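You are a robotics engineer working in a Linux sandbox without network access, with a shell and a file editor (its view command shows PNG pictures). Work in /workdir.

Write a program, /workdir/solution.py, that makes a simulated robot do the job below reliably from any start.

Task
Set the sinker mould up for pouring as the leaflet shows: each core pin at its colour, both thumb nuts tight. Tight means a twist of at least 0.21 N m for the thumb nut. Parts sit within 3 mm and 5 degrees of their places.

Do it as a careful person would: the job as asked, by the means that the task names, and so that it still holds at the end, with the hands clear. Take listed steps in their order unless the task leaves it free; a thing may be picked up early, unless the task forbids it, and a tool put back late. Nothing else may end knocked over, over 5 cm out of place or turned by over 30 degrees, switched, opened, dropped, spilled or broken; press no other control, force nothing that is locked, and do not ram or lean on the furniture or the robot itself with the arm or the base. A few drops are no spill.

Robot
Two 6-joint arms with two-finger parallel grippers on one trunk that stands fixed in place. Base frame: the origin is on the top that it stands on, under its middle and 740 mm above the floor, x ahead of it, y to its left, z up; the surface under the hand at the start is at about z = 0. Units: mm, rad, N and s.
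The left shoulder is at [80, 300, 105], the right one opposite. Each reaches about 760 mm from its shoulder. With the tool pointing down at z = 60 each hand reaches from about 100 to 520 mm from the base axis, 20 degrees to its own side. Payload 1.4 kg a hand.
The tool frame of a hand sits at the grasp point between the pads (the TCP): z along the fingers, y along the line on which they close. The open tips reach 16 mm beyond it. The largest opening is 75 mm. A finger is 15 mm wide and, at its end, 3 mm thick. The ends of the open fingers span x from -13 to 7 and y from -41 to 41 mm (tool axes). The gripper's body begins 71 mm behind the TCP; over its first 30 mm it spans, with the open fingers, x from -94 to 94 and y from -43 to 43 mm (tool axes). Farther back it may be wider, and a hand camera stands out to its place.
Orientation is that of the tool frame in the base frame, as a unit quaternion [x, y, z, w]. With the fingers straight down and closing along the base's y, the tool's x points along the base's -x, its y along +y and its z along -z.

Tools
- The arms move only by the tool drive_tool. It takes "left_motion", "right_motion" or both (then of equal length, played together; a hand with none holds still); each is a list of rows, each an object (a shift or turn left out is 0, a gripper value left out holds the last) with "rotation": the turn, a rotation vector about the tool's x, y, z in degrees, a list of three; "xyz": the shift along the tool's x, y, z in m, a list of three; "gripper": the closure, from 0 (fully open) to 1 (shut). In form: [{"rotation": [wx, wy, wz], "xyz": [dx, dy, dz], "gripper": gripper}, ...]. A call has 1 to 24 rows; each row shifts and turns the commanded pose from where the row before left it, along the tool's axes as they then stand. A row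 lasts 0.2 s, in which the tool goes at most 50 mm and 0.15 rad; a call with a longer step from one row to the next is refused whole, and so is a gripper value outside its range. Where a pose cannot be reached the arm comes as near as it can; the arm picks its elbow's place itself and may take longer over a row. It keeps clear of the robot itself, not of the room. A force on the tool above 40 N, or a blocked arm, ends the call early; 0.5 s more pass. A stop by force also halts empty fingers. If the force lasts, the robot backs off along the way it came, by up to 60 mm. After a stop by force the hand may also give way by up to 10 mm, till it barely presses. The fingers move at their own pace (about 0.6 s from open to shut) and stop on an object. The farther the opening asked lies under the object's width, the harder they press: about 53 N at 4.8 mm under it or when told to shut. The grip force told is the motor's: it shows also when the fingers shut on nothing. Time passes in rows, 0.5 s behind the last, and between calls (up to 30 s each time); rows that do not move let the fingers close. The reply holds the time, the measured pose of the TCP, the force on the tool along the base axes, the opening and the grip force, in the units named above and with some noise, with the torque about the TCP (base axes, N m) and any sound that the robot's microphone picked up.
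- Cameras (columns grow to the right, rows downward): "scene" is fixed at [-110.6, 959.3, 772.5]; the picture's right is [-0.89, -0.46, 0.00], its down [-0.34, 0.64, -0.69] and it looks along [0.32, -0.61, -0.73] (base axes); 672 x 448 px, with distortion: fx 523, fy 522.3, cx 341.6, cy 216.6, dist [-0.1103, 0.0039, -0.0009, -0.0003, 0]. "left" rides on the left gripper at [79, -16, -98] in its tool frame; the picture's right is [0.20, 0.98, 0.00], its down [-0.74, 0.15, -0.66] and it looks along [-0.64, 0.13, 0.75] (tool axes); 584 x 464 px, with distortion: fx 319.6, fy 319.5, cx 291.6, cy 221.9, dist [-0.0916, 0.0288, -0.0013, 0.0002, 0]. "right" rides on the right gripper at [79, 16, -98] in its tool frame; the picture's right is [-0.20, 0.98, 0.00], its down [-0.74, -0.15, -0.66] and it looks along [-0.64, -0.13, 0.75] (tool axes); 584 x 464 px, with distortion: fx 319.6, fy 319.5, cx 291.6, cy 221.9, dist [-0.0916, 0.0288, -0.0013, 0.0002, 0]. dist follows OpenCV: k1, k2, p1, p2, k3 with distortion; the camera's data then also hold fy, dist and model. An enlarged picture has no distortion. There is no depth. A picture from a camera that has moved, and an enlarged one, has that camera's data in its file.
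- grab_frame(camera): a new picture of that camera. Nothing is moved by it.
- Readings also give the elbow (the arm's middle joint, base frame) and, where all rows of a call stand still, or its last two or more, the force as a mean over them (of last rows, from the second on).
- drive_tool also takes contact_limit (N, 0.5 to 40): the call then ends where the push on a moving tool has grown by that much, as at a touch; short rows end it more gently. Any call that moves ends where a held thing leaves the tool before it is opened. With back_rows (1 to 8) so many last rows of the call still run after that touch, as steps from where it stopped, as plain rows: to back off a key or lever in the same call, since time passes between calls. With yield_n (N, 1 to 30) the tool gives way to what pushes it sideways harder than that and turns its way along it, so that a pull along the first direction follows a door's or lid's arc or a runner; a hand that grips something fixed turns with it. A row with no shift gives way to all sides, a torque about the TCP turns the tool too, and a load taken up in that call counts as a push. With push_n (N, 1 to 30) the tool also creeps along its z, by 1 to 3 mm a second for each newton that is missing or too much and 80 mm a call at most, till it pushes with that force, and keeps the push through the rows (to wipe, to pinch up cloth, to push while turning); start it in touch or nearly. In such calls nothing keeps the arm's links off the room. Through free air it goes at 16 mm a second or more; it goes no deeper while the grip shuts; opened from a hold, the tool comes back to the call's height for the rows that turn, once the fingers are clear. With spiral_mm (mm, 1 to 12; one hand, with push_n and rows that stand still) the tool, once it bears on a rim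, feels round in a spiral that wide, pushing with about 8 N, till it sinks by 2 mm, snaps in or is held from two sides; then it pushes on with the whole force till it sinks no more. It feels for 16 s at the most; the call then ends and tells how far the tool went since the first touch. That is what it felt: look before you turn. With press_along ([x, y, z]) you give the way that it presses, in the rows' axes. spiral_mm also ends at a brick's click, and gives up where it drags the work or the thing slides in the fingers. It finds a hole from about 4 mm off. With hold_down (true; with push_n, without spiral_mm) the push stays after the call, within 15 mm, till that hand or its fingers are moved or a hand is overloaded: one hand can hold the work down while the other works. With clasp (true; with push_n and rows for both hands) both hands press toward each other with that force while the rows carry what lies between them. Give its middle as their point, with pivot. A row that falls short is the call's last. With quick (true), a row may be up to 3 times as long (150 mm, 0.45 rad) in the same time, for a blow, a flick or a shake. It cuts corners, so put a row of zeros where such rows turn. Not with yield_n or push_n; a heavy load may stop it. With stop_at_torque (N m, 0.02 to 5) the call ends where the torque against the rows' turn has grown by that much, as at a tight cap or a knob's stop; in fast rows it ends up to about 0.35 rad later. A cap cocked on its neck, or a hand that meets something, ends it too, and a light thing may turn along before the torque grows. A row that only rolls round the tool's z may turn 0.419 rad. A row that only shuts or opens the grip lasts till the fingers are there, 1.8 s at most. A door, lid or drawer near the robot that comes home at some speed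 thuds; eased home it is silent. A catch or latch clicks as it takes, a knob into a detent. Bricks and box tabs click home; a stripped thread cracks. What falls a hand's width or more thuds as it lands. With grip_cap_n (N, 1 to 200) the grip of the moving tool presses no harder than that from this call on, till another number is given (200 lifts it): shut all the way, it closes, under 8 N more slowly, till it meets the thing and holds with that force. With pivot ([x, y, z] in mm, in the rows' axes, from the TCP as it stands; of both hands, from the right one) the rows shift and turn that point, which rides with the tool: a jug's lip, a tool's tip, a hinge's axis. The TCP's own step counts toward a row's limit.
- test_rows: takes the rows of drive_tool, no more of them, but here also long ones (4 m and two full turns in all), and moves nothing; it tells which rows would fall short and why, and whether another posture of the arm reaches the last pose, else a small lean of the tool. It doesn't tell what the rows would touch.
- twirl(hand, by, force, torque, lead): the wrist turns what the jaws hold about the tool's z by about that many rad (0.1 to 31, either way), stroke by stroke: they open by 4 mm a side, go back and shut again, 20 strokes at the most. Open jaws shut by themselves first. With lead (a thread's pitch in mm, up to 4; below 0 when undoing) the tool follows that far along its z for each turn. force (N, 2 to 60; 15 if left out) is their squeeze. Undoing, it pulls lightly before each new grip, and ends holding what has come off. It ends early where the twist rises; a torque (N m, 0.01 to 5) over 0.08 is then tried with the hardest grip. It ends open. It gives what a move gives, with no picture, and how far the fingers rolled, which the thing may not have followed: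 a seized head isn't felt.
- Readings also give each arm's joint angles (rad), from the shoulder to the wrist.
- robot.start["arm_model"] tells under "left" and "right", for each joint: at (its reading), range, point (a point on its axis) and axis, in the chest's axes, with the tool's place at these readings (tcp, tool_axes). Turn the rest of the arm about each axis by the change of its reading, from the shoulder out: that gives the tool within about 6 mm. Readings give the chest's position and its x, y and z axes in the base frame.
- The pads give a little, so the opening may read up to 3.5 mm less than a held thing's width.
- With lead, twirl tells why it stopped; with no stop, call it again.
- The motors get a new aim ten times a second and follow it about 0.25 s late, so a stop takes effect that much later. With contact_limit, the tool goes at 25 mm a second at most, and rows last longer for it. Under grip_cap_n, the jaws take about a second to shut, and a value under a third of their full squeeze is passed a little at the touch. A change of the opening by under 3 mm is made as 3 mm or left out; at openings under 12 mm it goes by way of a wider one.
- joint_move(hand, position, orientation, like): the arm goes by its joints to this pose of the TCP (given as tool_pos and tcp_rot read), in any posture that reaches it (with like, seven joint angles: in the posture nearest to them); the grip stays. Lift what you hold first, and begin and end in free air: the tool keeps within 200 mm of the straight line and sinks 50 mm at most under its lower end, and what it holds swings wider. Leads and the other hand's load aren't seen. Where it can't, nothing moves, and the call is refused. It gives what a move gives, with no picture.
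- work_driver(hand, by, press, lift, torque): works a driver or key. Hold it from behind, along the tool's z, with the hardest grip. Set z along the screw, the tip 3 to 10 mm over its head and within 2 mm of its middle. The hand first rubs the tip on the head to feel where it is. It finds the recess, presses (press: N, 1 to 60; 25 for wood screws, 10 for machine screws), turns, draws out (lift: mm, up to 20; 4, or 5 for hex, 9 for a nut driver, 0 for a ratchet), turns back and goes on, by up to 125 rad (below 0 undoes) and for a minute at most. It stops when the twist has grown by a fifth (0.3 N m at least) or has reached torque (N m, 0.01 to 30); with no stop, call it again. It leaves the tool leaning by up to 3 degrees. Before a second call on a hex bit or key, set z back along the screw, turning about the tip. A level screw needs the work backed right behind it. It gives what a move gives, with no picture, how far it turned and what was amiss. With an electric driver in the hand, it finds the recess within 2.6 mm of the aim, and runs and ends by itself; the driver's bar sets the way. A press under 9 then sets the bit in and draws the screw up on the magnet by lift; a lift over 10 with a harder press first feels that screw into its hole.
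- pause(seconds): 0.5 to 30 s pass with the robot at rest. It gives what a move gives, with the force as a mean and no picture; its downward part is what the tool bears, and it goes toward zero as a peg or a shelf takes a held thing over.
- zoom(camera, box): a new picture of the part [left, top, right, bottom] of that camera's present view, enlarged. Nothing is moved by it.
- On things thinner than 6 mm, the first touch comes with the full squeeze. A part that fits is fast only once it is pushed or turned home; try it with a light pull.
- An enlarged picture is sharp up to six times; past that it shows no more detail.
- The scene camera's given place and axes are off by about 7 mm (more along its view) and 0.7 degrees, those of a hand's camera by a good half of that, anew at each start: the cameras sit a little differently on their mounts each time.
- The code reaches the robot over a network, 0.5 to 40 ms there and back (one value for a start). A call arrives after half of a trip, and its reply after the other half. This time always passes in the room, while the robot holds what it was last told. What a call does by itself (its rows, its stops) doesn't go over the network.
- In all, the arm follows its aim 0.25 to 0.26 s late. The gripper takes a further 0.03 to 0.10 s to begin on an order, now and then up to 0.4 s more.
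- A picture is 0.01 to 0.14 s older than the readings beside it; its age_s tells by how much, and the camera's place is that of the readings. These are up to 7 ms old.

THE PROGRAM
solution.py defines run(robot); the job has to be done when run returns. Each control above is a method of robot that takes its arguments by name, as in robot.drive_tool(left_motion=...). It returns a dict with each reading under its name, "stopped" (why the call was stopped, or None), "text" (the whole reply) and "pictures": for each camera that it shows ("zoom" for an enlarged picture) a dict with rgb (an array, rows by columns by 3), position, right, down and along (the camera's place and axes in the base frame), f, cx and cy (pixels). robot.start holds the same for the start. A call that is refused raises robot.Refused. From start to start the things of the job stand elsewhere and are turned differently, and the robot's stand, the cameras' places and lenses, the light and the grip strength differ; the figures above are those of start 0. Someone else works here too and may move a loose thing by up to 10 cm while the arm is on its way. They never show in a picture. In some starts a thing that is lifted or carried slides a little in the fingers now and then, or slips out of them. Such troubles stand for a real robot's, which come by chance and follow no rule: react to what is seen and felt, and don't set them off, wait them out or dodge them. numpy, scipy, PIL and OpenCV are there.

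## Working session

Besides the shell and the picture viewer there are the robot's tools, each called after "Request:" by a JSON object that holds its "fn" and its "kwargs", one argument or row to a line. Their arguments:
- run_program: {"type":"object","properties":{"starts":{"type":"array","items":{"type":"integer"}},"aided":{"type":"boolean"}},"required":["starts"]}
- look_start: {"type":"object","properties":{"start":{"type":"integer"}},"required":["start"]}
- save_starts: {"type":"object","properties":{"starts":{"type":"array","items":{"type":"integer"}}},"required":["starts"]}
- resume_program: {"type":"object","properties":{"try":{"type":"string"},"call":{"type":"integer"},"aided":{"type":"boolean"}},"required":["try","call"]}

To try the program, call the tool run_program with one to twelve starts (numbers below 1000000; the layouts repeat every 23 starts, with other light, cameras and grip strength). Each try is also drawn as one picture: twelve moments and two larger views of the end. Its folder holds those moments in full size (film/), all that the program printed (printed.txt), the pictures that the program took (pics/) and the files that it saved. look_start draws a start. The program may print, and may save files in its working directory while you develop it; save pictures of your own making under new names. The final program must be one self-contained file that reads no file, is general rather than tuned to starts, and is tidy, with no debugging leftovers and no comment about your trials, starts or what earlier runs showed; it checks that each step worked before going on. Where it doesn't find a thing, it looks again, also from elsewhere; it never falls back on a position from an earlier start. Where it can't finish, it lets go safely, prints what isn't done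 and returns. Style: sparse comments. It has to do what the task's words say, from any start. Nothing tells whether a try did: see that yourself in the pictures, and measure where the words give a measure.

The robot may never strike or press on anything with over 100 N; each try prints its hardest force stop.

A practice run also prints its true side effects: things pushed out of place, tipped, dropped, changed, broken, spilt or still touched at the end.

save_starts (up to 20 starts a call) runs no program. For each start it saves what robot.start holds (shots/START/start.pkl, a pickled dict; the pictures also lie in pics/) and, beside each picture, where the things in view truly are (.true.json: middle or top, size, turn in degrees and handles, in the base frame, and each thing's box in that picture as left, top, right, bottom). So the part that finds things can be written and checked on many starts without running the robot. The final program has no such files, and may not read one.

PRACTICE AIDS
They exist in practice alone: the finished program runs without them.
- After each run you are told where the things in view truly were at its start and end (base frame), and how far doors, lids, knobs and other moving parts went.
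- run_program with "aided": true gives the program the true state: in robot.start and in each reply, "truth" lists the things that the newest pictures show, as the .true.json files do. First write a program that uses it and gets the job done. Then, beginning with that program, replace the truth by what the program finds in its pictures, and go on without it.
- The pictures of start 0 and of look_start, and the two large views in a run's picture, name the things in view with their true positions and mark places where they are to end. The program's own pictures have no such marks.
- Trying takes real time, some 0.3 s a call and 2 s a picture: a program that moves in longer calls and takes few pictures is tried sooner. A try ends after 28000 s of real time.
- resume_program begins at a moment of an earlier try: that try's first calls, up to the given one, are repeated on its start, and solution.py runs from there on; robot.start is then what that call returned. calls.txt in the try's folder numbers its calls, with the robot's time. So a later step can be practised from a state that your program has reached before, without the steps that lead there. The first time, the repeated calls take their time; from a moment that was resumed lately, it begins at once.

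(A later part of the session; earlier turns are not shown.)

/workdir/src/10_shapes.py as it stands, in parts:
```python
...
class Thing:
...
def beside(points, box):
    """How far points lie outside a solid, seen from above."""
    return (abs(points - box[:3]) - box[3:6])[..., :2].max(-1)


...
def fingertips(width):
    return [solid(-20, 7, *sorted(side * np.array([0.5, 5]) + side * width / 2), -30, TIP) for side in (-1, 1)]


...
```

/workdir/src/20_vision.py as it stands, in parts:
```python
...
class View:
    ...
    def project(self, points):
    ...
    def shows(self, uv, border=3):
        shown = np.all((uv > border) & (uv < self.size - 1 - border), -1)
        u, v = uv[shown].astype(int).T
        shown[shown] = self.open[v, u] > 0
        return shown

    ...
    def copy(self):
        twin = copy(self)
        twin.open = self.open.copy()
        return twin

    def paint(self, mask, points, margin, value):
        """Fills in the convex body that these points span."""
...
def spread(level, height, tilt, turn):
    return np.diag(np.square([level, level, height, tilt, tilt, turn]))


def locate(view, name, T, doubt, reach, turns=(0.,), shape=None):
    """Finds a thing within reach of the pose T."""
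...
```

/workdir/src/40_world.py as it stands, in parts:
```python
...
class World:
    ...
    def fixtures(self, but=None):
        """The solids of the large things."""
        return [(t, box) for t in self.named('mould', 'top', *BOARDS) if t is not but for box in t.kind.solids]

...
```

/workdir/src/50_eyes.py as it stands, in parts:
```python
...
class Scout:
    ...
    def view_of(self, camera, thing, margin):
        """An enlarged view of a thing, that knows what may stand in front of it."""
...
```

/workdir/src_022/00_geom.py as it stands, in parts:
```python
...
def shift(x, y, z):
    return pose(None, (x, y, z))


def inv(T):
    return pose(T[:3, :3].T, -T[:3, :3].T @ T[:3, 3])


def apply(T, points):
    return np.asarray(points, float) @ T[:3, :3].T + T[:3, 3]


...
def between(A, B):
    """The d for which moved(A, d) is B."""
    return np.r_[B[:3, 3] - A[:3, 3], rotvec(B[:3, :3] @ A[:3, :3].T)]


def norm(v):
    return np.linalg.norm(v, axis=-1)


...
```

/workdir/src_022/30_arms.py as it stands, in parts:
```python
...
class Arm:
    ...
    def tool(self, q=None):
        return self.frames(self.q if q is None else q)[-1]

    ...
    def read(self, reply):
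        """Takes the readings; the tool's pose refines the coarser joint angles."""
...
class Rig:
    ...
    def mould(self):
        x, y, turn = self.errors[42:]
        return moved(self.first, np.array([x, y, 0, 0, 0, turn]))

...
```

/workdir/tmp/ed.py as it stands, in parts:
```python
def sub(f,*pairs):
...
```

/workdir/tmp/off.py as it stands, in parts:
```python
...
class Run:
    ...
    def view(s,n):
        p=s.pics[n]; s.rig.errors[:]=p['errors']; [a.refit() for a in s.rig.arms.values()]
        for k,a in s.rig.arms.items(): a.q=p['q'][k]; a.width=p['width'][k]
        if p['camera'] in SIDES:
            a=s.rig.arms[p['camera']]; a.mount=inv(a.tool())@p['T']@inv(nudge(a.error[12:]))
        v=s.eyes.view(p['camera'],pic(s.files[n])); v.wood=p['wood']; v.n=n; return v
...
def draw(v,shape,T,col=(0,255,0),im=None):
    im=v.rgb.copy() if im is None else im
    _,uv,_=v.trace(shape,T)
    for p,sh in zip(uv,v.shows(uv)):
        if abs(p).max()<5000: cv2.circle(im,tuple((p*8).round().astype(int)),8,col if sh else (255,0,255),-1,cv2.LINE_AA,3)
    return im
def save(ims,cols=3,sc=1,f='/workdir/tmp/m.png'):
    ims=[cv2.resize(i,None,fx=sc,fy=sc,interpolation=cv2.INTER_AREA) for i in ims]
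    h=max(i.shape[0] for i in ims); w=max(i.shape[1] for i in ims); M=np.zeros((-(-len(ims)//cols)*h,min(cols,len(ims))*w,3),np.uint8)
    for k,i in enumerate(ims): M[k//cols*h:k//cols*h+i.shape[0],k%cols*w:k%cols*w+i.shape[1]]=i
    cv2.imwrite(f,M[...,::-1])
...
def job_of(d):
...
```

```bash
cd /workdir; cat src/50_eyes.py; cat dev/log.py dev/fault.py tmp/off.py tmp/ed.py
```

```text
# ---------------------------------------------------------------- looking

SPOTS = GRID[20:86:2, ::2].reshape(-1, 3)  # where parts are looked for
MOULD_SPAN = np.array([(x, y, z) for x in (-85, 0, 85) for y, z in ((-72, 8), (27, 26))], float)


class Eyes:
    def __init__(self, robot, rig):
        self.robot, self.rig = robot, rig
        self.lenses = robot.start['pictures']
        self.woods = {camera: [] for camera in self.lenses}
        for camera, picture in self.lenses.items():
            self.note_wood(self.view(camera, picture))

    def note_wood(self, view):
        uv = view.project(SPOTS[abs(SPOTS[:, 1]) < 550])
        uv = uv[view.shows(uv)]
        woods = self.woods[view.camera]
        if len(uv) > 60:
            shade = shades(sample(view.rgb, uv))
            woods.append(np.median(shade[shade[:, 1] < np.percentile(shade[:, 1], 15) + 0.12], 0))
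        view.wood = np.median(woods, 0)

    def view(self, camera, picture):
        q = self.rig.arms[camera].q if camera in SIDES else None
        view = View(picture, self.rig.camera(camera, q), camera, q)
        if self.woods[camera]:
            view.wood = np.median(self.woods[camera], 0)
        for arm in self.rig.arms.values():
            frames, own = arm.frames(arm.q), arm.name == camera
            for body in hand_bodies(arm.width, own):
                view.hide(apply(frames[-1], body), 1.5 if own else 12)
            for link, balls in LINK_BALLS.items():
                view.hide(apply(frames[link], balls[:, :3]), balls[0, 3])
        view.hide(POLE[:, :3], 25)
        return view

    def wide(self, camera):
        view = self.view(camera, self.robot.grab_frame(camera=camera)['pictures'][camera])
        self.note_wood(view)
        return view

    def finder(self, camera):
        """The camera's present field of view, without taking a picture."""
        return self.view(camera, self.lenses[camera])

    def zoom(self, finder, middle, times):
        size = np.ceil(finder.size / np.clip(times, 1.05, 6))
        corner = np.round(np.clip(middle - size / 2, 0, finder.size - size))
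        reply = self.robot.zoom(camera=finder.camera, box=[int(v) for v in (*corner, *corner + size)])
        return self.view(finder.camera, reply['pictures']['zoom'])

    def close(self, camera, points, margin):
        """An enlarged view of these points and a margin round them."""
        finder = self.finder(camera)
        uv, rim = finder.project(points), margin * finder.scale(points.mean(0))
        low, high = (np.clip(v, 0, finder.size) for v in (uv.min(0) - rim, uv.max(0) + rim))
        return self.zoom(finder, (low + high) / 2, (finder.size / (high - low + 1)).min())

    def tiles(self, wide, weights):
        """Enlarged views that cover the weighted spots, the likeliest first."""
        weights = weights * wide.sees(SPOTS)
        if not weights.any():
            return
        times = np.clip(1.8 / np.average(wide.scale(SPOTS), weights=weights), 1.5, 6)
        half, uv = wide.size / times / 2, wide.project(SPOTS)
        ticks = [np.linspace(h, s - h, int(np.ceil((times - 1) / step)) + 1)
                 for h, s, step in zip(half, wide.size, (0.85, 0.8))]
        tiles = [(weights[np.all(abs(uv - middle) < 0.85 * half, 1)].sum(), middle) for middle in product(*ticks)]
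        for gain, middle in sorted(tiles, reverse=True):
            if gain > 0.015 * weights.sum():
                yield self.zoom(wide, np.array(middle), times)


def lookouts(arm):
    """Postures from which the hand's camera looks down on the table."""
    low, high = [-2., -0.8, 0.5, 0.7, 0.55, -1.95], [2., 0.9, 2.4, 1.48, 2.59, 1.95]
    postures = np.random.default_rng(0).uniform(low, high, (8000, 6))
    postures[::2, 3] = high[3]
    return [q for q in postures if 110 < arm.tool(q)[2, 3] < 380
            and arm.camera(q)[2, :3] @ (0, -0.3, 0.95) < -0.68]


class Scout:
    """Moves the arms through free air, calibrates them and finds things."""

    def __init__(self, robot):
        self.robot = robot
        self.rig, self.world = Rig(robot), World()
        self.eyes = Eyes(robot, self.rig)
        self.arms = list(self.rig.arms.values())
        self.lookouts = {arm: lookouts(arm) for arm in self.arms}
        self.feet = {arm: Thing('foot', arm.base) for arm in self.arms}
        self.world.things += self.feet.values()
        self.ready = []
        self.mould = None
        self.spilt = False  # whether a part has been let fall

    @property
    def shut(self):
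        return any(top.placed for top in self.world.named('top'))

    def other(self, arm):
        return self.arms[arm is self.arms[0]]

    def room(self, arm, skip=(), slack=0.):
        return Room(self.world, arm, self.other(arm), skip, slack)

    def margin(self, arm):
        return 18 if arm in self.ready else 32

    def go(self, arm, q, width=None, slack=0.):
        path = route(self.room(arm, slack=slack), q, max(arm.width, width or 0), self.margin(arm))
        if path is None:
            raise Trouble('no clear way')
        if arm.drift > 200:
            arm.jump(raised(arm, arm.q, arm.tool()[2, 3] + 8))
        arm.follow(path, 0.5 if arm.load else 0.75, width)
        if abs(arm.q - q).max() > 0.12:
            arm.drift = np.inf
            raise Trouble('the arm fell short')

    def go_to_best(self, arm, gain):
        """Goes to the lookout whose view gains most; tells whether there was one."""
        finder, room, rated = self.eyes.finder(arm.name), self.room(arm), []
        for q in self.lookouts[arm]:
            finder.T, finder.q = arm.camera(q), q
            way = abs(q - arm.q).max()
            rated.append((gain(finder) * (way > 0.15) / (1 + 0.12 * way), q))
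        rated = sorted((r for r in rated if r[0] > 0), key=lambda r: -r[0])
        clear = (q for _, q in rated if room.at(q, arm.width) > self.margin(arm))
        for q in islice(clear, 5):
            with suppress(Trouble):
                self.go(arm, q)
                return True
        return False

    def rest(self, arm):
        """Folds an arm up out of the way."""
        for swing in (-1., -0.5, 0., 0.2):
            q = np.r_[swing, FOLDED[1:]]
            if abs(arm.q - q).max() < 0.12:
                return
            if swing > 0 or self.room(arm).at(q, arm.width) > self.margin(arm):
                with suppress(Trouble):
                    self.go(arm, q)
                    return

    def hide_things(self, view, things, margin=2.):
        view = view.copy()
        for thing in things:
            for box in thing.kind.solids:
                view.hide(apply(thing.T, hull(box)), margin)
        return view

    def view_of(self, camera, thing, margin):
        """An enlarged view of a thing, that knows what may stand in front of it."""
        view, arm = self.eyes.close(camera, thing.span, margin), self.rig.arms.get(camera)
        boxes = [(t.T, box) for t, box in self.world.fixtures(thing)
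                 if beside(apply(inv(t.T), thing.span), box).min() > 1]
        if arm and arm.load and thing.name in ROUND:
            view.paint(view.open, thing.span, 3, 1)
            boxes += [(arm.tool(), box) for box in fingertips(arm.width)]
        view.screens = [(inv(T), box[:3] - box[3:6] - 1, box[:3] + box[3:6] + 1) for T, box in boxes]
        return view

    def see_mould(self, view, least=0.55):
        """The mould as it lies in this view; or None."""
        doubt = 2 * self.rig.doubt(view.camera, view.q, self.mould.at)
        reach, turn = 2.5 * np.sqrt(np.linalg.eigvalsh(doubt[:3, :3])[2]), 2 * np.sqrt(doubt[5, 5])
        view = self.hide_things(view, [t for t in self.world.named(*PARTS) if t.name != 'top' or not t.placed])
        seen = locate(view, 'mould', self.mould.T, doubt, max(reach, 4),
                      np.arange(-(turn // 0.025), turn / 0.025) * 0.025, shut_mould if self.shut else open_mould)
        return seen if seen.score > least else None

    def sight(self, view, seen):
        if seen:
            self.rig.sight(view, seen)
            self.mould.T = self.rig.mould
            for arm, foot in self.feet.items():
                foot.T = arm.base

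    def find_mould(self):
        cameras = ['scene']
        for y, arm in product((250, 50, 400, 150, 0), self.arms):
            for camera in cameras:
                found = find_large(self.eyes.wide(camera), 'mould', SPOTS)
                if found and found.score > 0.47:
                    view = self.eyes.close(camera, apply(found.T, MOULD_SPAN), 50)
                    found = locate(view, 'mould', found.T, spread(20, 20, 0.05, 0.1), 10, (-0.03, 0, 0.03))
                    if found.score > 0.6:
                        self.mould = Thing('mould', found.T, placed=True)
                        self.world.things.append(self.mould)
                        self.sight(view, found)
                        return
            spots = SPOTS[norm(SPOTS - (280, y * arm.side, 0)) < 170]
            self.go_to_best(arm, lambda finder: finder.sees(spots).mean() ** 4)
            cameras = [arm.name, 'scene']
        raise Trouble('the mould is not to be seen')

    def calibrate(self, arm):
        """Looks at the mould from the postures that tell most about the arm's errors."""
        def gain(finder):
            if not finder.sees(apply(self.mould.T, MOULD_SPAN)).all() or any(
                    abs(finder.q - q).max() < 0.35 for q in visited):
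                return 0
            blur = spread(0.3, 0.3, 0.002, 0.001) * (norm(finder.eye - self.mould.at) / 250) ** 4
            H, noise = self.rig.influence(arm.name, finder.q, self.mould.at)
            return np.linalg.slogdet(np.eye(6) + np.linalg.solve(noise + blur, H @ self.rig.cov @ H.T))[1]

        visited = []
        for _ in range(16):
            if self.rig.count(arm.name) >= 7:
                self.ready += [arm] * (arm not in self.ready)
                return
            if not self.rig.count('scene') or not visited:
                self.map(self.scene())
            self.rest(self.other(arm))
            if not self.go_to_best(arm, gain):
                unknown = GRID[(self.world.height > 100) & (norm(GRID - self.mould.at) < 400)][::5]
                self.go_to_best(arm, lambda finder: finder.sees(unknown[unknown[:, 0] < 420]).sum())
            view = self.eyes.wide(arm.name)
            seen = self.see_mould(view)
            if seen and all(abs(arm.q - q).max() > 0.2 for q in visited):
                close = self.eyes.close(arm.name, apply(seen.T, MOULD_SPAN), 30)
                self.sight(close, self.see_mould(close))
                view.T = arm.camera()
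            if self.rig.count(arm.name):
                self.map(view)
            visited.append(arm.q)
        raise Trouble(f'the {arm.name} hand does not see the mould')

    def scene(self):
        """A view from the fixed camera, once that has seen the mould; or None."""
        if not self.rig.count('scene'):
            view = self.eyes.close('scene', apply(self.mould.T, MOULD_SPAN), 60)
            seen = self.see_mould(view)
            if not seen:
                return None
            self.sight(view, seen)
        return self.eyes.wide('scene')

    def unmasked(self, view, name):
        """The view without the things that could be taken for one of that name."""
        view = self.hide_things(view, self.world.named(*{'top', 'stand', 'foot'} - {name}))
        if name in ('top', *BOARDS):
            return self.hide_things(view, self.world.named(*{'mould', 'peg board'} - {name}), 0)
        _, block, _, *posts = self.mould.kind.solids
        for box in (block, *posts):
            view.hide(apply(self.mould.T, hull(box)), 1)
        return self.hide_things(view, [thing for thing in self.world.named(*PARTS) if thing.placed])

    def examine(self, camera, guess, reach):
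        """A close look at a loose part; gives it as seen, resting on what is under it."""
        name, kind = guess.name, guess.kind
        view = self.view_of(camera, guess, reach + 8)
        poses, turns, tilt = [shift(*guess.at)], np.arange(-0.12, 0.13, 0.02), 0.006
        axis = unit(guess.T[:3, 2] * (1, 1, 0))
        if name in COLOURS:
            poses = [lying(way * axis + slope * UP, guess.at) for way in (1, -1) for slope in (-0.12, 0.02, 0.16)]
            tilt = 0.08
        elif name == 'top':
            poses = [pose(rz(heading(guess.T[:, 0]) + turn), guess.at) for turn in (0, np.pi)]
        elif guess.upright:
            turns = (0,)
        else:
            poses = [lying(axis, guess.at)]
        seen = max((locate(view, name, T, spread(15, 6, tilt, 0.01 + np.ptp(turns)), reach, turns) for T in poses),
                   key=lambda thing: thing.score)
        rest = kind.rest if seen.upright else kind.grasp.width / 2 + 15 * abs(seen.T[2, 2])
        sink = 2 if norm(view.eye - seen.at) < 200 and not view.steep(seen.at, 0.6) or name == 'top' else 0.05
        levels = self.world.levels(seen.at, guess) + self.world.levels(apply(seen.T, (0, 0, 20)), guess)
        drop = min((seen.at[2] - rest - z for z in levels), key=abs)
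        if abs(drop) > 2 + sink + 8 / view.scale(seen.at) + 2 * np.sqrt(seen.cov[2, 2]):
            drop = min(0, seen.at[2] - rest)
        if drop:
            spot = view.at_height(view.project(seen.at), seen.at[2] - drop)
            seen = locate(view, name, pose(seen.T[:3, :3], spot), spread(5, sink, tilt, 0.05), 1)
        seen.score *= looks_right(view, name, seen.T)
        return seen

    def rivals(self, found):
        if found.name in BOARDS:
            return [t for t in self.world.named(*BOARDS) if norm(t.at - found.at) < 80]
        return [t for t in self.world.named(*PARTS)
                if norm((t.at - found.at)[:2]) < (22 if t.name == found.name else 14)]

    def note(self, found):
        """Takes a find for a loose thing, unless a better one is in its place."""
        rivals = self.rivals(found)
        if found.plain and not any(t.placed or t.score > found.score for t in rivals):
            self.world.things = [t for t in self.world.things if t not in rivals] + [found]
            for spare in self.world.loose(found.name)[found.kind.count + (found.name in ROUND):]:
                self.world.things.remove(spare)

    def map(self, view):
        """Notes the large things in a wide view, and the free room."""
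        if view is None:
            return
        for name in ('top', *BOARDS):
            if not any(t.placed or t.score > 0.78 for t in self.world.named(name)):
                found = find_large(self.unmasked(view, name), name, SPOTS)
                if found and found.plain:
                    spot = view.at_height(view.project(found.at), found.kind.rest)
                    self.note(Thing(name, pose(rz(heading(found.T[:, 0])), spot), found.score))
        self.world.carve(view)

    def fallen(self, view):
        """Parts that lie on the block or on its top half."""
        level = PARTING + 16 * self.shut
        view = self.hide_things(view, [thing for thing in self.world.named(*ROUND, *COLOURS) if thing.placed])
        for at in STUDS:
            view.hide(apply(self.mould.T, hull(post(4, level, STUD_TOP, at))), 1)
        view.T = shift(0, 0, -level) @ view.T
        found = [replace(thing, T=shift(0, 0, level) @ thing.T)
                 for thing in find_small(view, apply(self.mould.T, TOP_RIM[:, :3] * (1, 0.5, 0)))]
        return [thing for thing in found if max(self.world.levels(thing.at)) > level - 1]

    def scan(self, view):
        finds = find_small(self.unmasked(view, ''), SPOTS) + (self.fallen(view) if self.spilt else [])
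        for found in sorted(finds, key=lambda t: -t.score):
            known = any(t.placed or t.score > min(0.7, found.score - 0.1) for t in self.rivals(found))
            supported = max(self.world.levels(found.at)) > 0 or on_table(view, found.name, found.T)
            if found.score > found.kind.plain and supported and view.steep(found.at) and not known:
                self.note(self.examine(view.camera, found, 5))

    def found(self, *names):
        return all(sum(t.placed or t.score > 0.6 for t in self.world.named(name)) >= KINDS[name].count
                   for name in names)

    def search(self, weights, names, looks):
        """Looks the weighted spots over from one place after another till these things are found."""
        weights = weights.copy()
        for turn in range(looks):
            arm = self.ready[turn % len(self.ready)]
            self.rest(self.other(arm))
            if turn % 3 == 1:
                view = self.scene()
            else:
                likely = weights > 0.02 * weights.max()
                self.go_to_best(arm, lambda finder: weights[likely] @ finder.sees(SPOTS[likely]))
                view = self.eyes.wide(arm.name)
            if view:
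                self.map(view)
                for tile in self.eyes.tiles(view, weights):
                    self.scan(tile)
                    if self.found(*names):
                        break
                self.world.carve(view)
                weights[view.sees(SPOTS)] *= 0.2
            if self.found(*names):
                return




# ================================================================ development only
import pickle, time, traceback, functools
np.set_printoptions(precision=2, suppress=True, linewidth=200)
LOG = None; T0 = time.time(); CALLS = []; PICS = []; TRUTH = {}; STATE = {'clock': 0, 'n': 0}
def log(*a):
    global LOG
    if LOG is None: LOG = open('log.txt', 'w')
    print(f"[{STATE['n']} {STATE['clock']:.0f}s]", *[f'{x:.2f}' if isinstance(x, (float, np.floating)) else x for x in a], file=LOG, flush=True)
class Rec:
    def __init__(s, robot): s.r = robot; s.start = robot.start; s.Refused = robot.Refused
    def __getattr__(s, name):
        def f(**k):
            STATE['n'] += 1
            if name == 'test_rows':
                r = s.r.test_rows(**k)
                if 'every row' not in r['text']: log('TEST_ROWS', r['text'][:200])
                return r
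            try: r = getattr(s.r, name)(**k)
            except s.Refused as e:
                log('REFUSED', name, str(e)[:300]); raise
            STATE['clock'] = r.get('clock', STATE['clock']); STATE['last'] = r
            odd = [l for l in r.get('text', '').split('\n') if 'sound' in l.lower() or 'heard' in l.lower()]
            if odd: log('SOUND', odd)
            if r.get('stopped'): log('STOPPED', name, r['stopped'])
            CALLS.append((STATE['n'], name, k, {a: b for a, b in r.items() if a != 'pictures'}))
            return r
        return f
_take = Eyes.view
def take(self, camera, picture):
    v = _take(self, camera, picture); v.n = STATE['n']
    if picture is self.lenses[camera]: return v
    PICS.append(dict(n=v.n, camera=camera, T=v.T.copy(), wood=v.wood, q={a.name: a.q.copy() for a in self.rig.arms.values()},
                     width={a.name: a.width for a in self.rig.arms.values()}, errors=self.rig.errors.copy()))
    return v
Eyes.view = take
def extra(job): pass
def show(t):
    return 'None' if t is None else f"{t.name}{t.at.round(1)} z{t.T[:3,2].round(2)} s{t.score:.2f}"
def after(cls, name, fn):
    old = getattr(cls, name)
    def new(self, *a, **k):
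        try: r = old(self, *a, **k)
        except Trouble as e:
            log('TROUBLE in', name, e); raise
        fn(self, r, *a, **k); return r
    setattr(cls, name, new)
after(Scout, 'see_mould', lambda s, r, v, *a: log('see_mould', v.camera, *(('None',) if r is None else (r.score, between(s.mould.T, r.T) * np.repeat([1, 57.3], 3)))))
after(Scout, 'go', lambda s, r, arm, q, *a, **k: log('go', arm.name, arm.tool()[:3, 3].round(), arm.q, 'err', between(arm.tool(q), arm.tool())[:3].round(1)))
def dump(job):
    h = np.clip(job.world.height, 0, 300) / 300 * 255
    im = cv2.resize(cv2.applyColorMap(h.astype(np.uint8), cv2.COLORMAP_TURBO), None, fx=4, fy=4, interpolation=cv2.INTER_NEAREST)
    for t in job.world.things:
        for b in t.kind.solids:
            P = (apply(t.T, hull(b))[:, :2] - GRID[0, 0, :2] + 5) * .4
            cv2.polylines(im, [cv2.convexHull(P[:, ::-1].astype(np.int32))], True, (255, 255, 255), 1)
    cv2.imwrite('map.png', im[::-1, ::-1])
    pickle.dump(dict(calls=CALLS, pics=PICS, things=[(t.name, t.T, t.score, t.placed) for t in job.world.things], height=job.world.height, bare=job.world.bare,
                     start={k: v for k, v in job.robot.start.items() if k != 'pictures'}, errors=job.rig.errors, cov=job.rig.cov, first=job.rig.first, sightings=job.rig.sightings), open('log.pkl', 'wb'))
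    log('real', time.time() - T0, 'cpu', time.process_time())
DEG = np.repeat([1, 57.3], 3)
after(Scout, 'examine', lambda s, r, c, g, reach: log('examine', c, show(g), '->', show(r)))
after(Carrier, 'choose', lambda s, r, slots: log('plan', show(r[0]), r[1].at, r[2].room.arm.name, r[2].cost, 'slack', r[2].room.slack, 'grasp', np.array([r[2].grasp.along, np.degrees(r[2].grasp.tilt), r[2].grasp.play, r[2].grasp.aside]), 'z', r[2].pick[:3, 2], 'q', r[2].room.arm.joints(r[2].pick), 'stop', None if r[2].stop is None else r[2].stop[:2, 3]))
after(Carrier, 'see_load', lambda s, r, arm, *a, **k: log('load', r.score, 'w', arm.width, arm.hold[:3, 3], arm.hold[:3, 2].round(3).tolist()))
after(Arm, 'glide', lambda s, r, T, *a, **k: log('  glide z', T[2, 3], 'miss', r, a[1:], k.get('press', ''), 'F', STATE['last'][s.name + '_wrist_force']))
after(Arm, 'press', lambda s, r, T, p, f: log('  press z', T[2, 3], 'miss', r, f, 'F', STATE['last'][s.name + '_wrist_force']))
after(Job, 'survey', lambda s, r: [log('have', show(t)) for t in s.world.things])
after(Job, 'read_marks', lambda s, r: log('marks', r))
def before(cls, name, fn):
    old = getattr(cls, name)
    def new(self, *a, **k):
        fn(self, *a, **k); return old(self, *a, **k)
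    setattr(cls, name, new)
_loc = locate
def locate(*a, **k):
    STATE['seen'] = r = _loc(*a, **k); return r
_mh = Job.mould_here
def mh(s, arm):
    STATE['mould'] = r = _mh(s, arm); return r
Job.mould_here = mh
_sp = Job.see_placed
def sp(s, arm, thing, slot):
    try: return _sp(s, arm, thing, slot)
    finally: log('placed', slot.name, STATE['seen'].score, between(slot.T, inv(STATE['mould']) @ STATE['seen'].T) * DEG)
Job.see_placed = sp
before(Job, 'install', lambda s, slots: log('=====', [t.name for t in slots]))
after(Job, 'install', lambda s, r, slots: log('DONE'))
for m in ('insert', 'tighten', 'push_home', 'put_aside'): after(Job, m, lambda *a: None)
before(Job, 'free_hands', lambda s: log('MISHAP free_hands'))
before(Job, 'lose', lambda s, t: log('LOSE', show(t)))
before(Job, 'look_for', lambda s, n: log('LOOK_FOR', n))
before(Job, 'lay_down', lambda s, arm, p: log('LAY', arm.load.name, p[:3, 3], p[:3, 2]))
before(Job, 'push_home', lambda s, arm, t, f: log('PUSH_HOME', f))
before(Job, 'calibrate', lambda s, arm: log('CALIBRATE', arm.name))
after(Job, 'stroke', lambda s, r, arm, arc: log('stroke', r, len(arc), 'q6', arc[0][5], arm.q[5], arc[-1][5], 'off', arm.tool()[:3, 3] - arm.tool(arc[0])[:3, 3]))
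after(Arm, 'wring', lambda s, r, p, t: log('  wr', s.twist, np.degrees(heading(s.tool()[:, 0])), STATE['last'][s.name + '_wrist_force'], np.degrees(s.aim - s.q)[5]))
after(Job, 'wring', lambda s, r, *a: log('wring', r))
def run(robot):
    job = Job(Rec(robot))
    try: job.work(); extra(job)
    except Exception: log(traceback.format_exc()); print('CRASH')
    dump(job)

# misaims the first part of each round kind, to exercise the tapping
CLEAN = [[397.1, 296.4, 116.7], [396.9, 296.8, 116.9], [396.8, 296.8, 117.3]]
DONE_FAULTS = set()
def faulty(s): return all(norm(np.array(s.robot.start['left_tool_pos']) - k) > .6 for k in CLEAN)
_lu = Job.line_up
def lu(s, arm, place, height):
    tool = _lu(s, arm, place, height); name = arm.load.name
    if faulty(s) and name not in COLOURS and (name not in DONE_FAULTS or name == 'dowel' and 'd2' not in DONE_FAULTS):
        if name in DONE_FAULTS: DONE_FAULTS.add('d2')
        DONE_FAULTS.add(name)
        rng = np.random.default_rng(STATE['n'])
        e = unit(apply(arm.tool(), toe(arm)) - arm.camera()[:3, 3]) * rng.choice([-3, 3]) + np.r_[rng.normal(0, .7, 2), 0]
        log('FAULT aim', name, e); tool = shift(*e) @ tool
        arm.settle(shift(0, 0, height + 2) @ tool, toe(arm), 0.6)
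    return tool
Job.line_up = lu
import glob,json,pickle,sys,time
for f in sorted(glob.glob('/workdir/src/*.py')): exec(compile(open(f).read(),f,'exec'))
np.set_printoptions(precision=2,suppress=True,linewidth=190)
def pic(f):
    p=json.load(open(f[:-4]+'.json')); p['rgb']=cv2.imread(f)[...,::-1].copy(); return p
class Run:
    def __init__(s,d):
        s.d=d; s.L=pickle.load(open(d+'/log.pkl','rb')); s.pics={p['n']:p for p in s.L['pics']}
        fs=sorted(f for f in glob.glob(d+'/pics/*.png') if '/000_' not in f); fs.sort(key=lambda f:int(f.split('/')[-1].split('_')[0]))
        s.files=dict(zip(sorted(s.pics),fs))
        first=next(c[3] for c in s.L['calls'] if 'left_tool_pos' in c[3])
        class R: start=dict(first,pictures={c:pic(f'{d}/pics/000_{c}.png') for c in('scene','left','right')}); Refused=KeyError
        if 'start' in s.L: R.start.update(s.L['start'])
        s.robot=R(); s.rig=Rig(s.robot); s.eyes=Eyes(s.robot,s.rig); s.rig.errors[:]=s.L['errors']; [a.refit() for a in s.rig.arms.values()]; s.rig.first=s.L['first']; s.rig.cov=s.L['cov']
        s.things=[Thing(n,T,sc,None,p) for n,T,sc,p in s.L['things']]
    def view(s,n):
        p=s.pics[n]; s.rig.errors[:]=p['errors']; [a.refit() for a in s.rig.arms.values()]
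        for k,a in s.rig.arms.items(): a.q=p['q'][k]; a.width=p['width'][k]
        if p['camera'] in SIDES:
            a=s.rig.arms[p['camera']]; a.mount=inv(a.tool())@p['T']@inv(nudge(a.error[12:]))
        v=s.eyes.view(p['camera'],pic(s.files[n])); v.wood=p['wood']; v.n=n; return v
    def seeing(s,P,least=0):
        out=[]
        for n,p in s.pics.items():
            j=json.load(open(s.files[n][:-4]+'.json')); c=apply(inv(p['T']),P); uv=c[:2]/c[2]*j['f']+[j['cx'],j['cy']]
            if c[2]>0 and 60<uv[0]<520 and 60<uv[1]<400 and j['f']/c[2]>least: out.append((n,round(j['f']/c[2],1)))
        return out
def draw(v,shape,T,col=(0,255,0),im=None):
    im=v.rgb.copy() if im is None else im
    _,uv,_=v.trace(shape,T)
    for p,sh in zip(uv,v.shows(uv)):
        if abs(p).max()<5000: cv2.circle(im,tuple((p*8).round().astype(int)),8,col if sh else (255,0,255),-1,cv2.LINE_AA,3)
    return im
def save(ims,cols=3,sc=1,f='/workdir/tmp/m.png'):
    ims=[cv2.resize(i,None,fx=sc,fy=sc,interpolation=cv2.INTER_AREA) for i in ims]
    h=max(i.shape[0] for i in ims); w=max(i.shape[1] for i in ims); M=np.zeros((-(-len(ims)//cols)*h,min(cols,len(ims))*w,3),np.uint8)
    for k,i in enumerate(ims): M[k//cols*h:k//cols*h+i.shape[0],k%cols*w:k%cols*w+i.shape[1]]=i
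    cv2.imwrite(f,M[...,::-1])
def joint_log(r,name='left'):
    a=r.rig.arms[name]; T=None; out=[]
    for n,c,k,rep in r.L['calls']:
        if c=='joint_move' and k['hand']==name: T=pose(Rotation.from_quat(k['orientation']).as_matrix(),k['position']); Ts=[T]
        elif c=='drive_tool' and name+'_motion' in k and T is not None:
            Ts=[]
            for w in k[name+'_motion']: T=T@pose(rot(np.radians(w['rotation'])),np.array(w['xyz'])*1000); Ts.append(T)
        else: continue
        a.read(rep); out.append((n,np.array([solve_joints(a.side,inv(a.foot)@t) for t in Ts]),a.q.copy(),rep))
    return out
import re
def examined(d, names, least=0.0, cam=None):
    r=Run(d); out=[]
    for l in open(d+'/log.txt'):
        m=re.match(r'\[(\d+) .*examine (\w+) (\w+)\[(.*?)\] z\[(.*?)\] s(\S+) -> \w+\[(.*?)\] z\[(.*?)\] s(\S+)',l)
        if m and m[3] in names and float(m[9])>=least and (cam is None or m[2] in cam):
            f=lambda s:np.array(s.split(),float)
            mk=lambda p,z: pose(rot(np.cross(UP,unit(z))),p) if z[2]>.8 else lying(z,p)
            out.append((r,int(m[1]),m[3],mk(f(m[4]),f(m[5])),mk(f(m[7]),f(m[8])),float(m[9])))
    return out
def job_of(d):
    r=Run(d); j=Job(r.robot); L=r.L
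    j.rig.errors[:]=L['errors']; [a.refit() for a in j.arms]; j.rig.first=L['first']; j.rig.cov=L['cov']; j.rig.sightings=L['sightings']
    j.world.things=r.things; j.world.height=L['height']; j.world.bare=L['bare']; j.world.surveyed=True
    j.mould=j.world.named('mould')[0]; j.ready=[a for a in j.arms if j.rig.count(a.name)>=7]
    for a in j.arms:
        for c in L['calls'][::-1]:
            if a.name+'_joint angles' in c[3]: a.read(c[3]); break
    return j
def sub(f,*pairs):
    import glob
    f=glob.glob('/workdir/src/'+f+'*')[0] if f[0].isdigit() else '/workdir/'+f
    s=open(f).read()
    for a,b in zip(pairs[::2],pairs[1::2]):
        if isinstance(a,tuple):
            assert s.count(a[0])==1,(f,a,s.count(a[0])); i=s.index(a[0]); j=s.index(a[1],i+1) if a[1] else len(s); s=s[:i]+b+s[j:]
        else:
            assert s.count(a)==1,(f,a,s.count(a)); s=s.replace(a,b)
    open(f,'w').write(s)
```

```bash
cd /workdir; cat > tmp/e.py <<'EOF'
from ed import sub
sub('50', """                 if beside(apply(inv(t.T), thing.span), box).min() > 1]""",
 """                 if beside(apply(inv(t.T), [thing.at, *thing.span]), box).min() > 1]""")
EOF
cat > tmp/t.py <<'EOF'
exec(open('/workdir/tmp/off.py').read())
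for d,n in (('runs/023_start24',677),('runs/023_start25',760),('runs/023_start26',780)):
    j=job_of(d); r=Run(d); v=r.view(n)
    j.eyes.close=lambda *a:v.copy()
    for slot in j.steps['thumb nuts']:
        exp=j.mould.T@shift(0,0,2)@slot.T
        if v.shows(v.project(exp[None,:3,3])).all() or norm(v.project(exp[:3,3])-v.centre)<200:
            w=j.view_of(v.camera,Thing('nut',exp),14)
            s=locate(w,'nut',exp,spread(1,5,.005,.005),7)
            print(d,len(w.screens),s.score,between(j.mould.T@slot.T,s.T))
EOF
echo before; python tmp/t.py; cd tmp && python e.py; cd ..; echo after; python tmp/t.py
```

```text
before
runs/023_start24 15 0.41434364024382686 [ 0.62 -0.07  2.51  0.   -0.   -0.  ]
runs/023_start25 15 0.4258640907098143 [ 1.19 -1.55  1.87 -0.   -0.    0.  ]
runs/023_start26 15 0.4309953215997724 [ 0.34 -0.26  2.48  0.    0.   -0.  ]
after
runs/023_start24 14 0.7972133645399877 [ 0.66 -0.04  2.59 -0.    0.   -0.  ]
runs/023_start25 14 0.7904983903230759 [ 1.2  -1.48  2.03 -0.   -0.    0.  ]
runs/023_start26 14 0.7697670079031488 [ 0.35 -0.17  2.71  0.    0.   -0.  ]
```

```bash
cd /workdir; for s in 23 24 25 26; do echo; echo "## $s"; awk '/===== \[.dowel/{p=1} /===== \[.(red|yellow|blue)/{exit} p' runs/023_start$s/log.txt | grep -E "=====|DONE|TROUBLE|MISHAP|STOPPED|LOSE|PUSH_HOME|FAULT|SOUND|placed|press|load" | cut -c1-150; done
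```

```text
## 23
[100 125s] ===== ['dowel', 'dowel']
[111 144s] load 0.90 w 8.40 [ 0.55  0.11 19.56] [0.001, 0.014, -1.0]
[118 154s] load 0.78 w 8.40 [ 0.64  0.12 19.4 ] [0.003, 0.012, -1.0]
[133 176s] FAULT aim dowel [ 0.84  0.54 -2.58]
[139 189s]   press z 51.30 miss [-0.43  0.39  1.44] 9.00 F [-1.5, 0.8, -0.9]
[141 194s]   press z 43.80 miss [-0.17  0.43  1.56] 15 F [0.6, -0.5, 0.7]
[143 200s]   press z 43.80 miss [-0.16  0.82  1.56] 22 F [-0.7, -1.2, -0.5]
[146 201s] placed dowel 0.83 [ 0.04 -0.04  0.42  0.01  0.02  0.  ]
[152 205s] placed dowel 0.89 [-0.13 -0.03  0.11 -0.1   0.04  0.  ]
[152 205s] DONE
[152 205s] ===== ['dowel']
[164 222s] load 0.82 w 8.40 [ 0.86  0.47 17.33] [0.0, 0.005, -1.0]
[173 235s] load 0.89 w 8.40 [ 1.95  0.16 15.52] [0.011, 0.003, -1.0]
[179 243s] FAULT aim dowel [ 0.98 -1.28 -2.59]
[185 256s]   press z 47.57 miss [-0.35  1.2   1.86] 9.00 F [-0.8, -0.1, 0.4]
[187 261s]   press z 40.07 miss [-0.28  1.1   1.93] 15 F [-0.1, -0.6, 0.9]
[189 266s]   press z 40.07 miss [0.01 1.03 1.87] 22 F [2.8, 0.5, 2.1]
[192 267s] placed dowel 0.56 [ 0.06 -0.06  0.3   0.01  0.   -0.  ]
[192 267s] TROUBLE in insert the dowel is not at its place
[200 274s] placed dowel 0.91 [ 0.09  0.08  0.29  0.11  0.2  -0.  ]
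[200 274s] DONE

## 24
[90 118s] ===== ['dowel', 'dowel']
[101 135s] load 0.87 w 8.80 [ 0.25  0.61 18.88] [-0.001, 0.007, -1.0]
[110 147s] load 0.88 w 8.80 [ 0.51  0.62 18.5 ] [0.002, 0.003, -1.0]
[118 158s] FAULT aim dowel [-0.57 -1.23  2.54]
[124 171s]   press z 56.05 miss [-0.18  0.63  0.7 ] 9.00 F [-1.0, -0.2, -3.0]
[126 176s]   press z 48.55 miss [0.24 1.25 0.91] 15 F [0.3, -0.4, -2.8]
[128 182s]   press z 48.55 miss [-0.51  1.66 -4.73] 22 F [3.1, -0.6, -3.4]
[131 183s] placed dowel 0.64 [ 0.01 -0.23  0.34  0.02  0.06 -0.  ]
[137 187s] placed dowel 0.92 [-0.05 -0.13  0.22  0.    0.17  0.  ]
[137 187s] DONE
[137 187s] ===== ['dowel']
[149 203s] load 0.86 w 8.60 [-0.18  0.63 19.63] [-0.002, -0.004, -1.0]
[158 213s] load 0.91 w 8.60 [-0.33  0.64 19.86] [-0.003, -0.003, -1.0]
[162 217s] FAULT aim dowel [ 1.09 -0.71 -2.53]
[170 233s]   press z 51.97 miss [-0.58  0.72  1.18] 9.00 F [-1.1, 0.1, -0.2]
[172 239s]   press z 44.47 miss [-0.29  1.08  2.26] 15 F [-1.2, 0.0, 0.0]
[174 244s]   press z 44.47 miss [-0.53  0.35  2.  ] 22 F [-1.6, -1.5, 0.5]
[177 245s] placed dowel 0.00 [0. 0. 2. 0. 0. 0.]
[177 245s] TROUBLE in insert the dowel is not at its place
[185 252s] placed dowel 0.93 [ 0.11  0.28  0.2  -0.12 -0.01 -0.  ]
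[185 252s] DONE

## 25
[124 171s] ===== ['dowel', 'dowel']
[137 192s] load 0.86 w 8.80 [-0.03  0.87 19.19] [0.002, -0.006, -1.0]
[144 201s] load 0.85 w 8.80 [ 0.35  0.76 18.61] [0.006, -0.004, -1.0]
[161 228s]   press z 52.92 miss [-0.56 -0.7  -0.42] 9.00 F [-1.7, -0.3, -2.8]
[163 233s]   press z 45.42 miss [-0.25  0.26 -0.3 ] 15 F [1.1, -0.4, -1.6]
[165 239s]   press z 45.42 miss [-0.82 -0.38 -2.83] 22 F [-3.5, -0.2, -4.1]
[168 240s] placed dowel 0.82 [-0.08 -0.29 -0.19  0.05  0.01 -0.  ]
[174 244s] placed dowel 0.88 [-0.02 -0.36 -0.19  0.11  0.06  0.  ]
[174 244s] DONE
[174 244s] ===== ['dowel']
[186 266s] load 0.80 w 8.70 [ 0.04  0.7  12.5 ] [-1.0, 0.0, -0.003]
[193 274s] load 0.87 w 8.70 [-0.09  0.73 12.66] [-1.0, -0.002, -0.004]
[212 301s] load 0.84 w 8.80 [ 5.54  0.53 18.12] [-0.845, 0.003, -0.535]
[223 317s] load 0.44 w 8.80 [ 5.46  0.64 18.4 ] [-0.863, 0.001, -0.504]
[245 348s] load 0.89 w 8.70 [-0.31  0.66 18.84] [-0.002, 0.006, -1.0]
[252 356s] load 0.86 w 8.70 [-0.4   0.71 18.96] [-0.003, 0.006, -1.0]
[264 376s]   press z 53.32 miss [ 0.04  0.15 -0.09] 9.00 F [-0.7, -0.4, -0.9]
[266 382s]   press z 45.82 miss [ 0.49 -0.88 -0.09] 15 F [-3.7, -0.4, -1.3]
[268 387s]   press z 45.82 miss [ 0.42 -0.04  0.12] 22 F [0.8, -0.9, -1.5]
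[271 388s] placed dowel 0.00 [0. 0. 2. 0. 0. 0.]
[271 388s] TROUBLE in insert the dowel is not at its place
[279 394s] placed dowel 0.93 [-0.07  0.14 -0.31  0.02  0.06 -0.  ]
[279 394s] DONE

## 26
[115 66s] ===== ['dowel', 'dowel']
[130 138s] load 0.80 w 8.40 [-0.63  0.85 18.9 ] [-0.008, 0.004, -1.0]
[138 148s] load 0.96 w 8.40 [ 0.28  0.71 17.37] [0.002, 0.001, -1.0]
[155 173s] FAULT aim dowel [-2.23  0.57  2.58]
[161 186s]   press z 54.62 miss [ 1.14 -1.13 -2.35] 9.00 F [4.0, -3.0, 0.5]
[163 191s]   press z 47.12 miss [ 1.66 -1.75 -2.22] 15 F [3.4, -1.2, -0.1]
[165 197s]   press z 47.12 miss [ 1.46 -0.81 -2.46] 22 F [0.8, -0.5, -0.6]
[168 198s] placed dowel 0.54 [-0.03 -0.01  0.34  0.03 -0.03  0.  ]
[168 198s] TROUBLE in insert the dowel is not at its place
[176 204s] placed dowel 0.95 [-0.03 -0.    0.57  0.07  0.06  0.  ]
[176 204s] DONE
[176 204s] ===== ['dowel']
[187 222s] load 0.83 w 8.70 [-1.46  0.49 19.12] [0.176, 0.002, -0.984]
[198 239s] load 0.89 w 8.40 [-0.54  0.35 17.68] [0.181, -0.0, -0.984]
[207 250s] FAULT aim dowel [-1.65 -0.84  2.8 ]
[215 266s]   press z 55.69 miss [ 2.05  1.47 -4.25] 9.00 F [2.7, -2.1, -0.9]
[217 272s]   press z 48.19 miss [ 1.61  1.12 -2.37] 15 F [5.7, -3.6, -1.1]
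[219 277s]   press z 48.19 miss [ 0.33  0.61 -3.08] 22 F [-4.6, 3.3, -1.0]
[222 278s] placed dowel 0.88 [-0.26 -0.4   0.45  0.05 -0.01  0.  ]
[228 282s] placed dowel 0.96 [-0.35 -0.46  0.73  0.02  0.01 -0.  ]
[228 282s] DONE
```

```bash
cd /workdir; cat > tmp/t.py <<'EOF'
exec(open('/workdir/tmp/off.py').read())
ims=[]
for d,n in (('runs/023_start24',177),('runs/023_start25',271),('runs/023_start26',168),('runs/023_start23',192),('runs/023_start23',146),('runs/023_start24',131)):
    j=job_of(d); r=Run(d); v=r.view(n)
    a=r.rig.arms[v.camera]
    slot=min(j.steps['dowels'],key=lambda s:norm(apply(j.mould.T,s.at)-a.tool()[:3,3]))
    exp=j.mould.T@slot.T
    print(d,n,(inv(a.tool())@exp)[:3,3],a.width)
    th=Thing('dowel',exp); v.paint(v.open,th.span,3,1)
    boxes=[(t.T,box) for t,box in j.world.fixtures() if t.name=='mould' and beside(apply(inv(t.T),th.span),box).min()>1]+[(a.tool(),b) for b in fingertips(a.width)]
    v.screens=[(inv(T),box[:3]-box[3:6]-1,box[:3]+box[3:6]+1) for T,box in boxes]
    ims.append(draw(v,dowel_head,exp))
save(ims,3,.8)
EOF
python tmp/t.py; grep -h -B1 "TROUBLE in insert the dowel" runs/023_*/log.txt | grep placed | cut -c1-100
```

```text
runs/023_start24 177 [ 0.64 -0.4  19.56] 8.6
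runs/023_start25 271 [-0.31 -1.36 18.84] 8.7
runs/023_start26 168 [ 1.17  2.43 17.49] 8.4
runs/023_start23 192 [ 3.24 -1.08 15.04] 8.4
runs/023_start23 146 [ 2.27  1.03 18.34] 8.4
runs/023_start24 131 [ 0.64  0.88 16.52] 8.6
[192 267s] placed dowel 0.56 [ 0.06 -0.06  0.3   0.01  0.   -0.  ]
[177 245s] placed dowel 0.00 [0. 0. 2. 0. 0. 0.]
[271 388s] placed dowel 0.00 [0. 0. 2. 0. 0. 0.]
[168 198s] placed dowel 0.54 [-0.03 -0.01  0.34  0.03 -0.03  0.  ]
[272 338s] placed dowel 0.53 [ 0.14 -0.1   0.25  0.03 -0.    0.  ]
[141 197s] placed dowel 0.59 [-0.18 -0.26 -0.07  0.02 -0.02 -0.  ]
[187 247s] placed dowel 0.00 [ 0. -0.  2.  0.  0.  0.]
[247 334s] placed dowel 0.00 [0. 0. 2. 0. 0. 0.]
[226 303s] placed dowel 0.60 [ 0.01  0.03  0.32 -0.02 -0.01  0.  ]
[222 311s] placed dowel 0.60 [ 0.14  0.02  0.35 -0.01  0.06  0.  ]
[288 413s] placed dowel 0.00 [ 0. -0.  2.  0.  0.  0.]
[191 288s] placed dowel 0.00 [0. 0. 2. 0. 0. 0.]
[134 180s] placed dowel 0.53 [-0.1  -0.18  0.21 -0.01 -0.03  0.  ]
[186 255s] placed dowel 0.00 [0. 0. 2. 0. 0. 0.]
```

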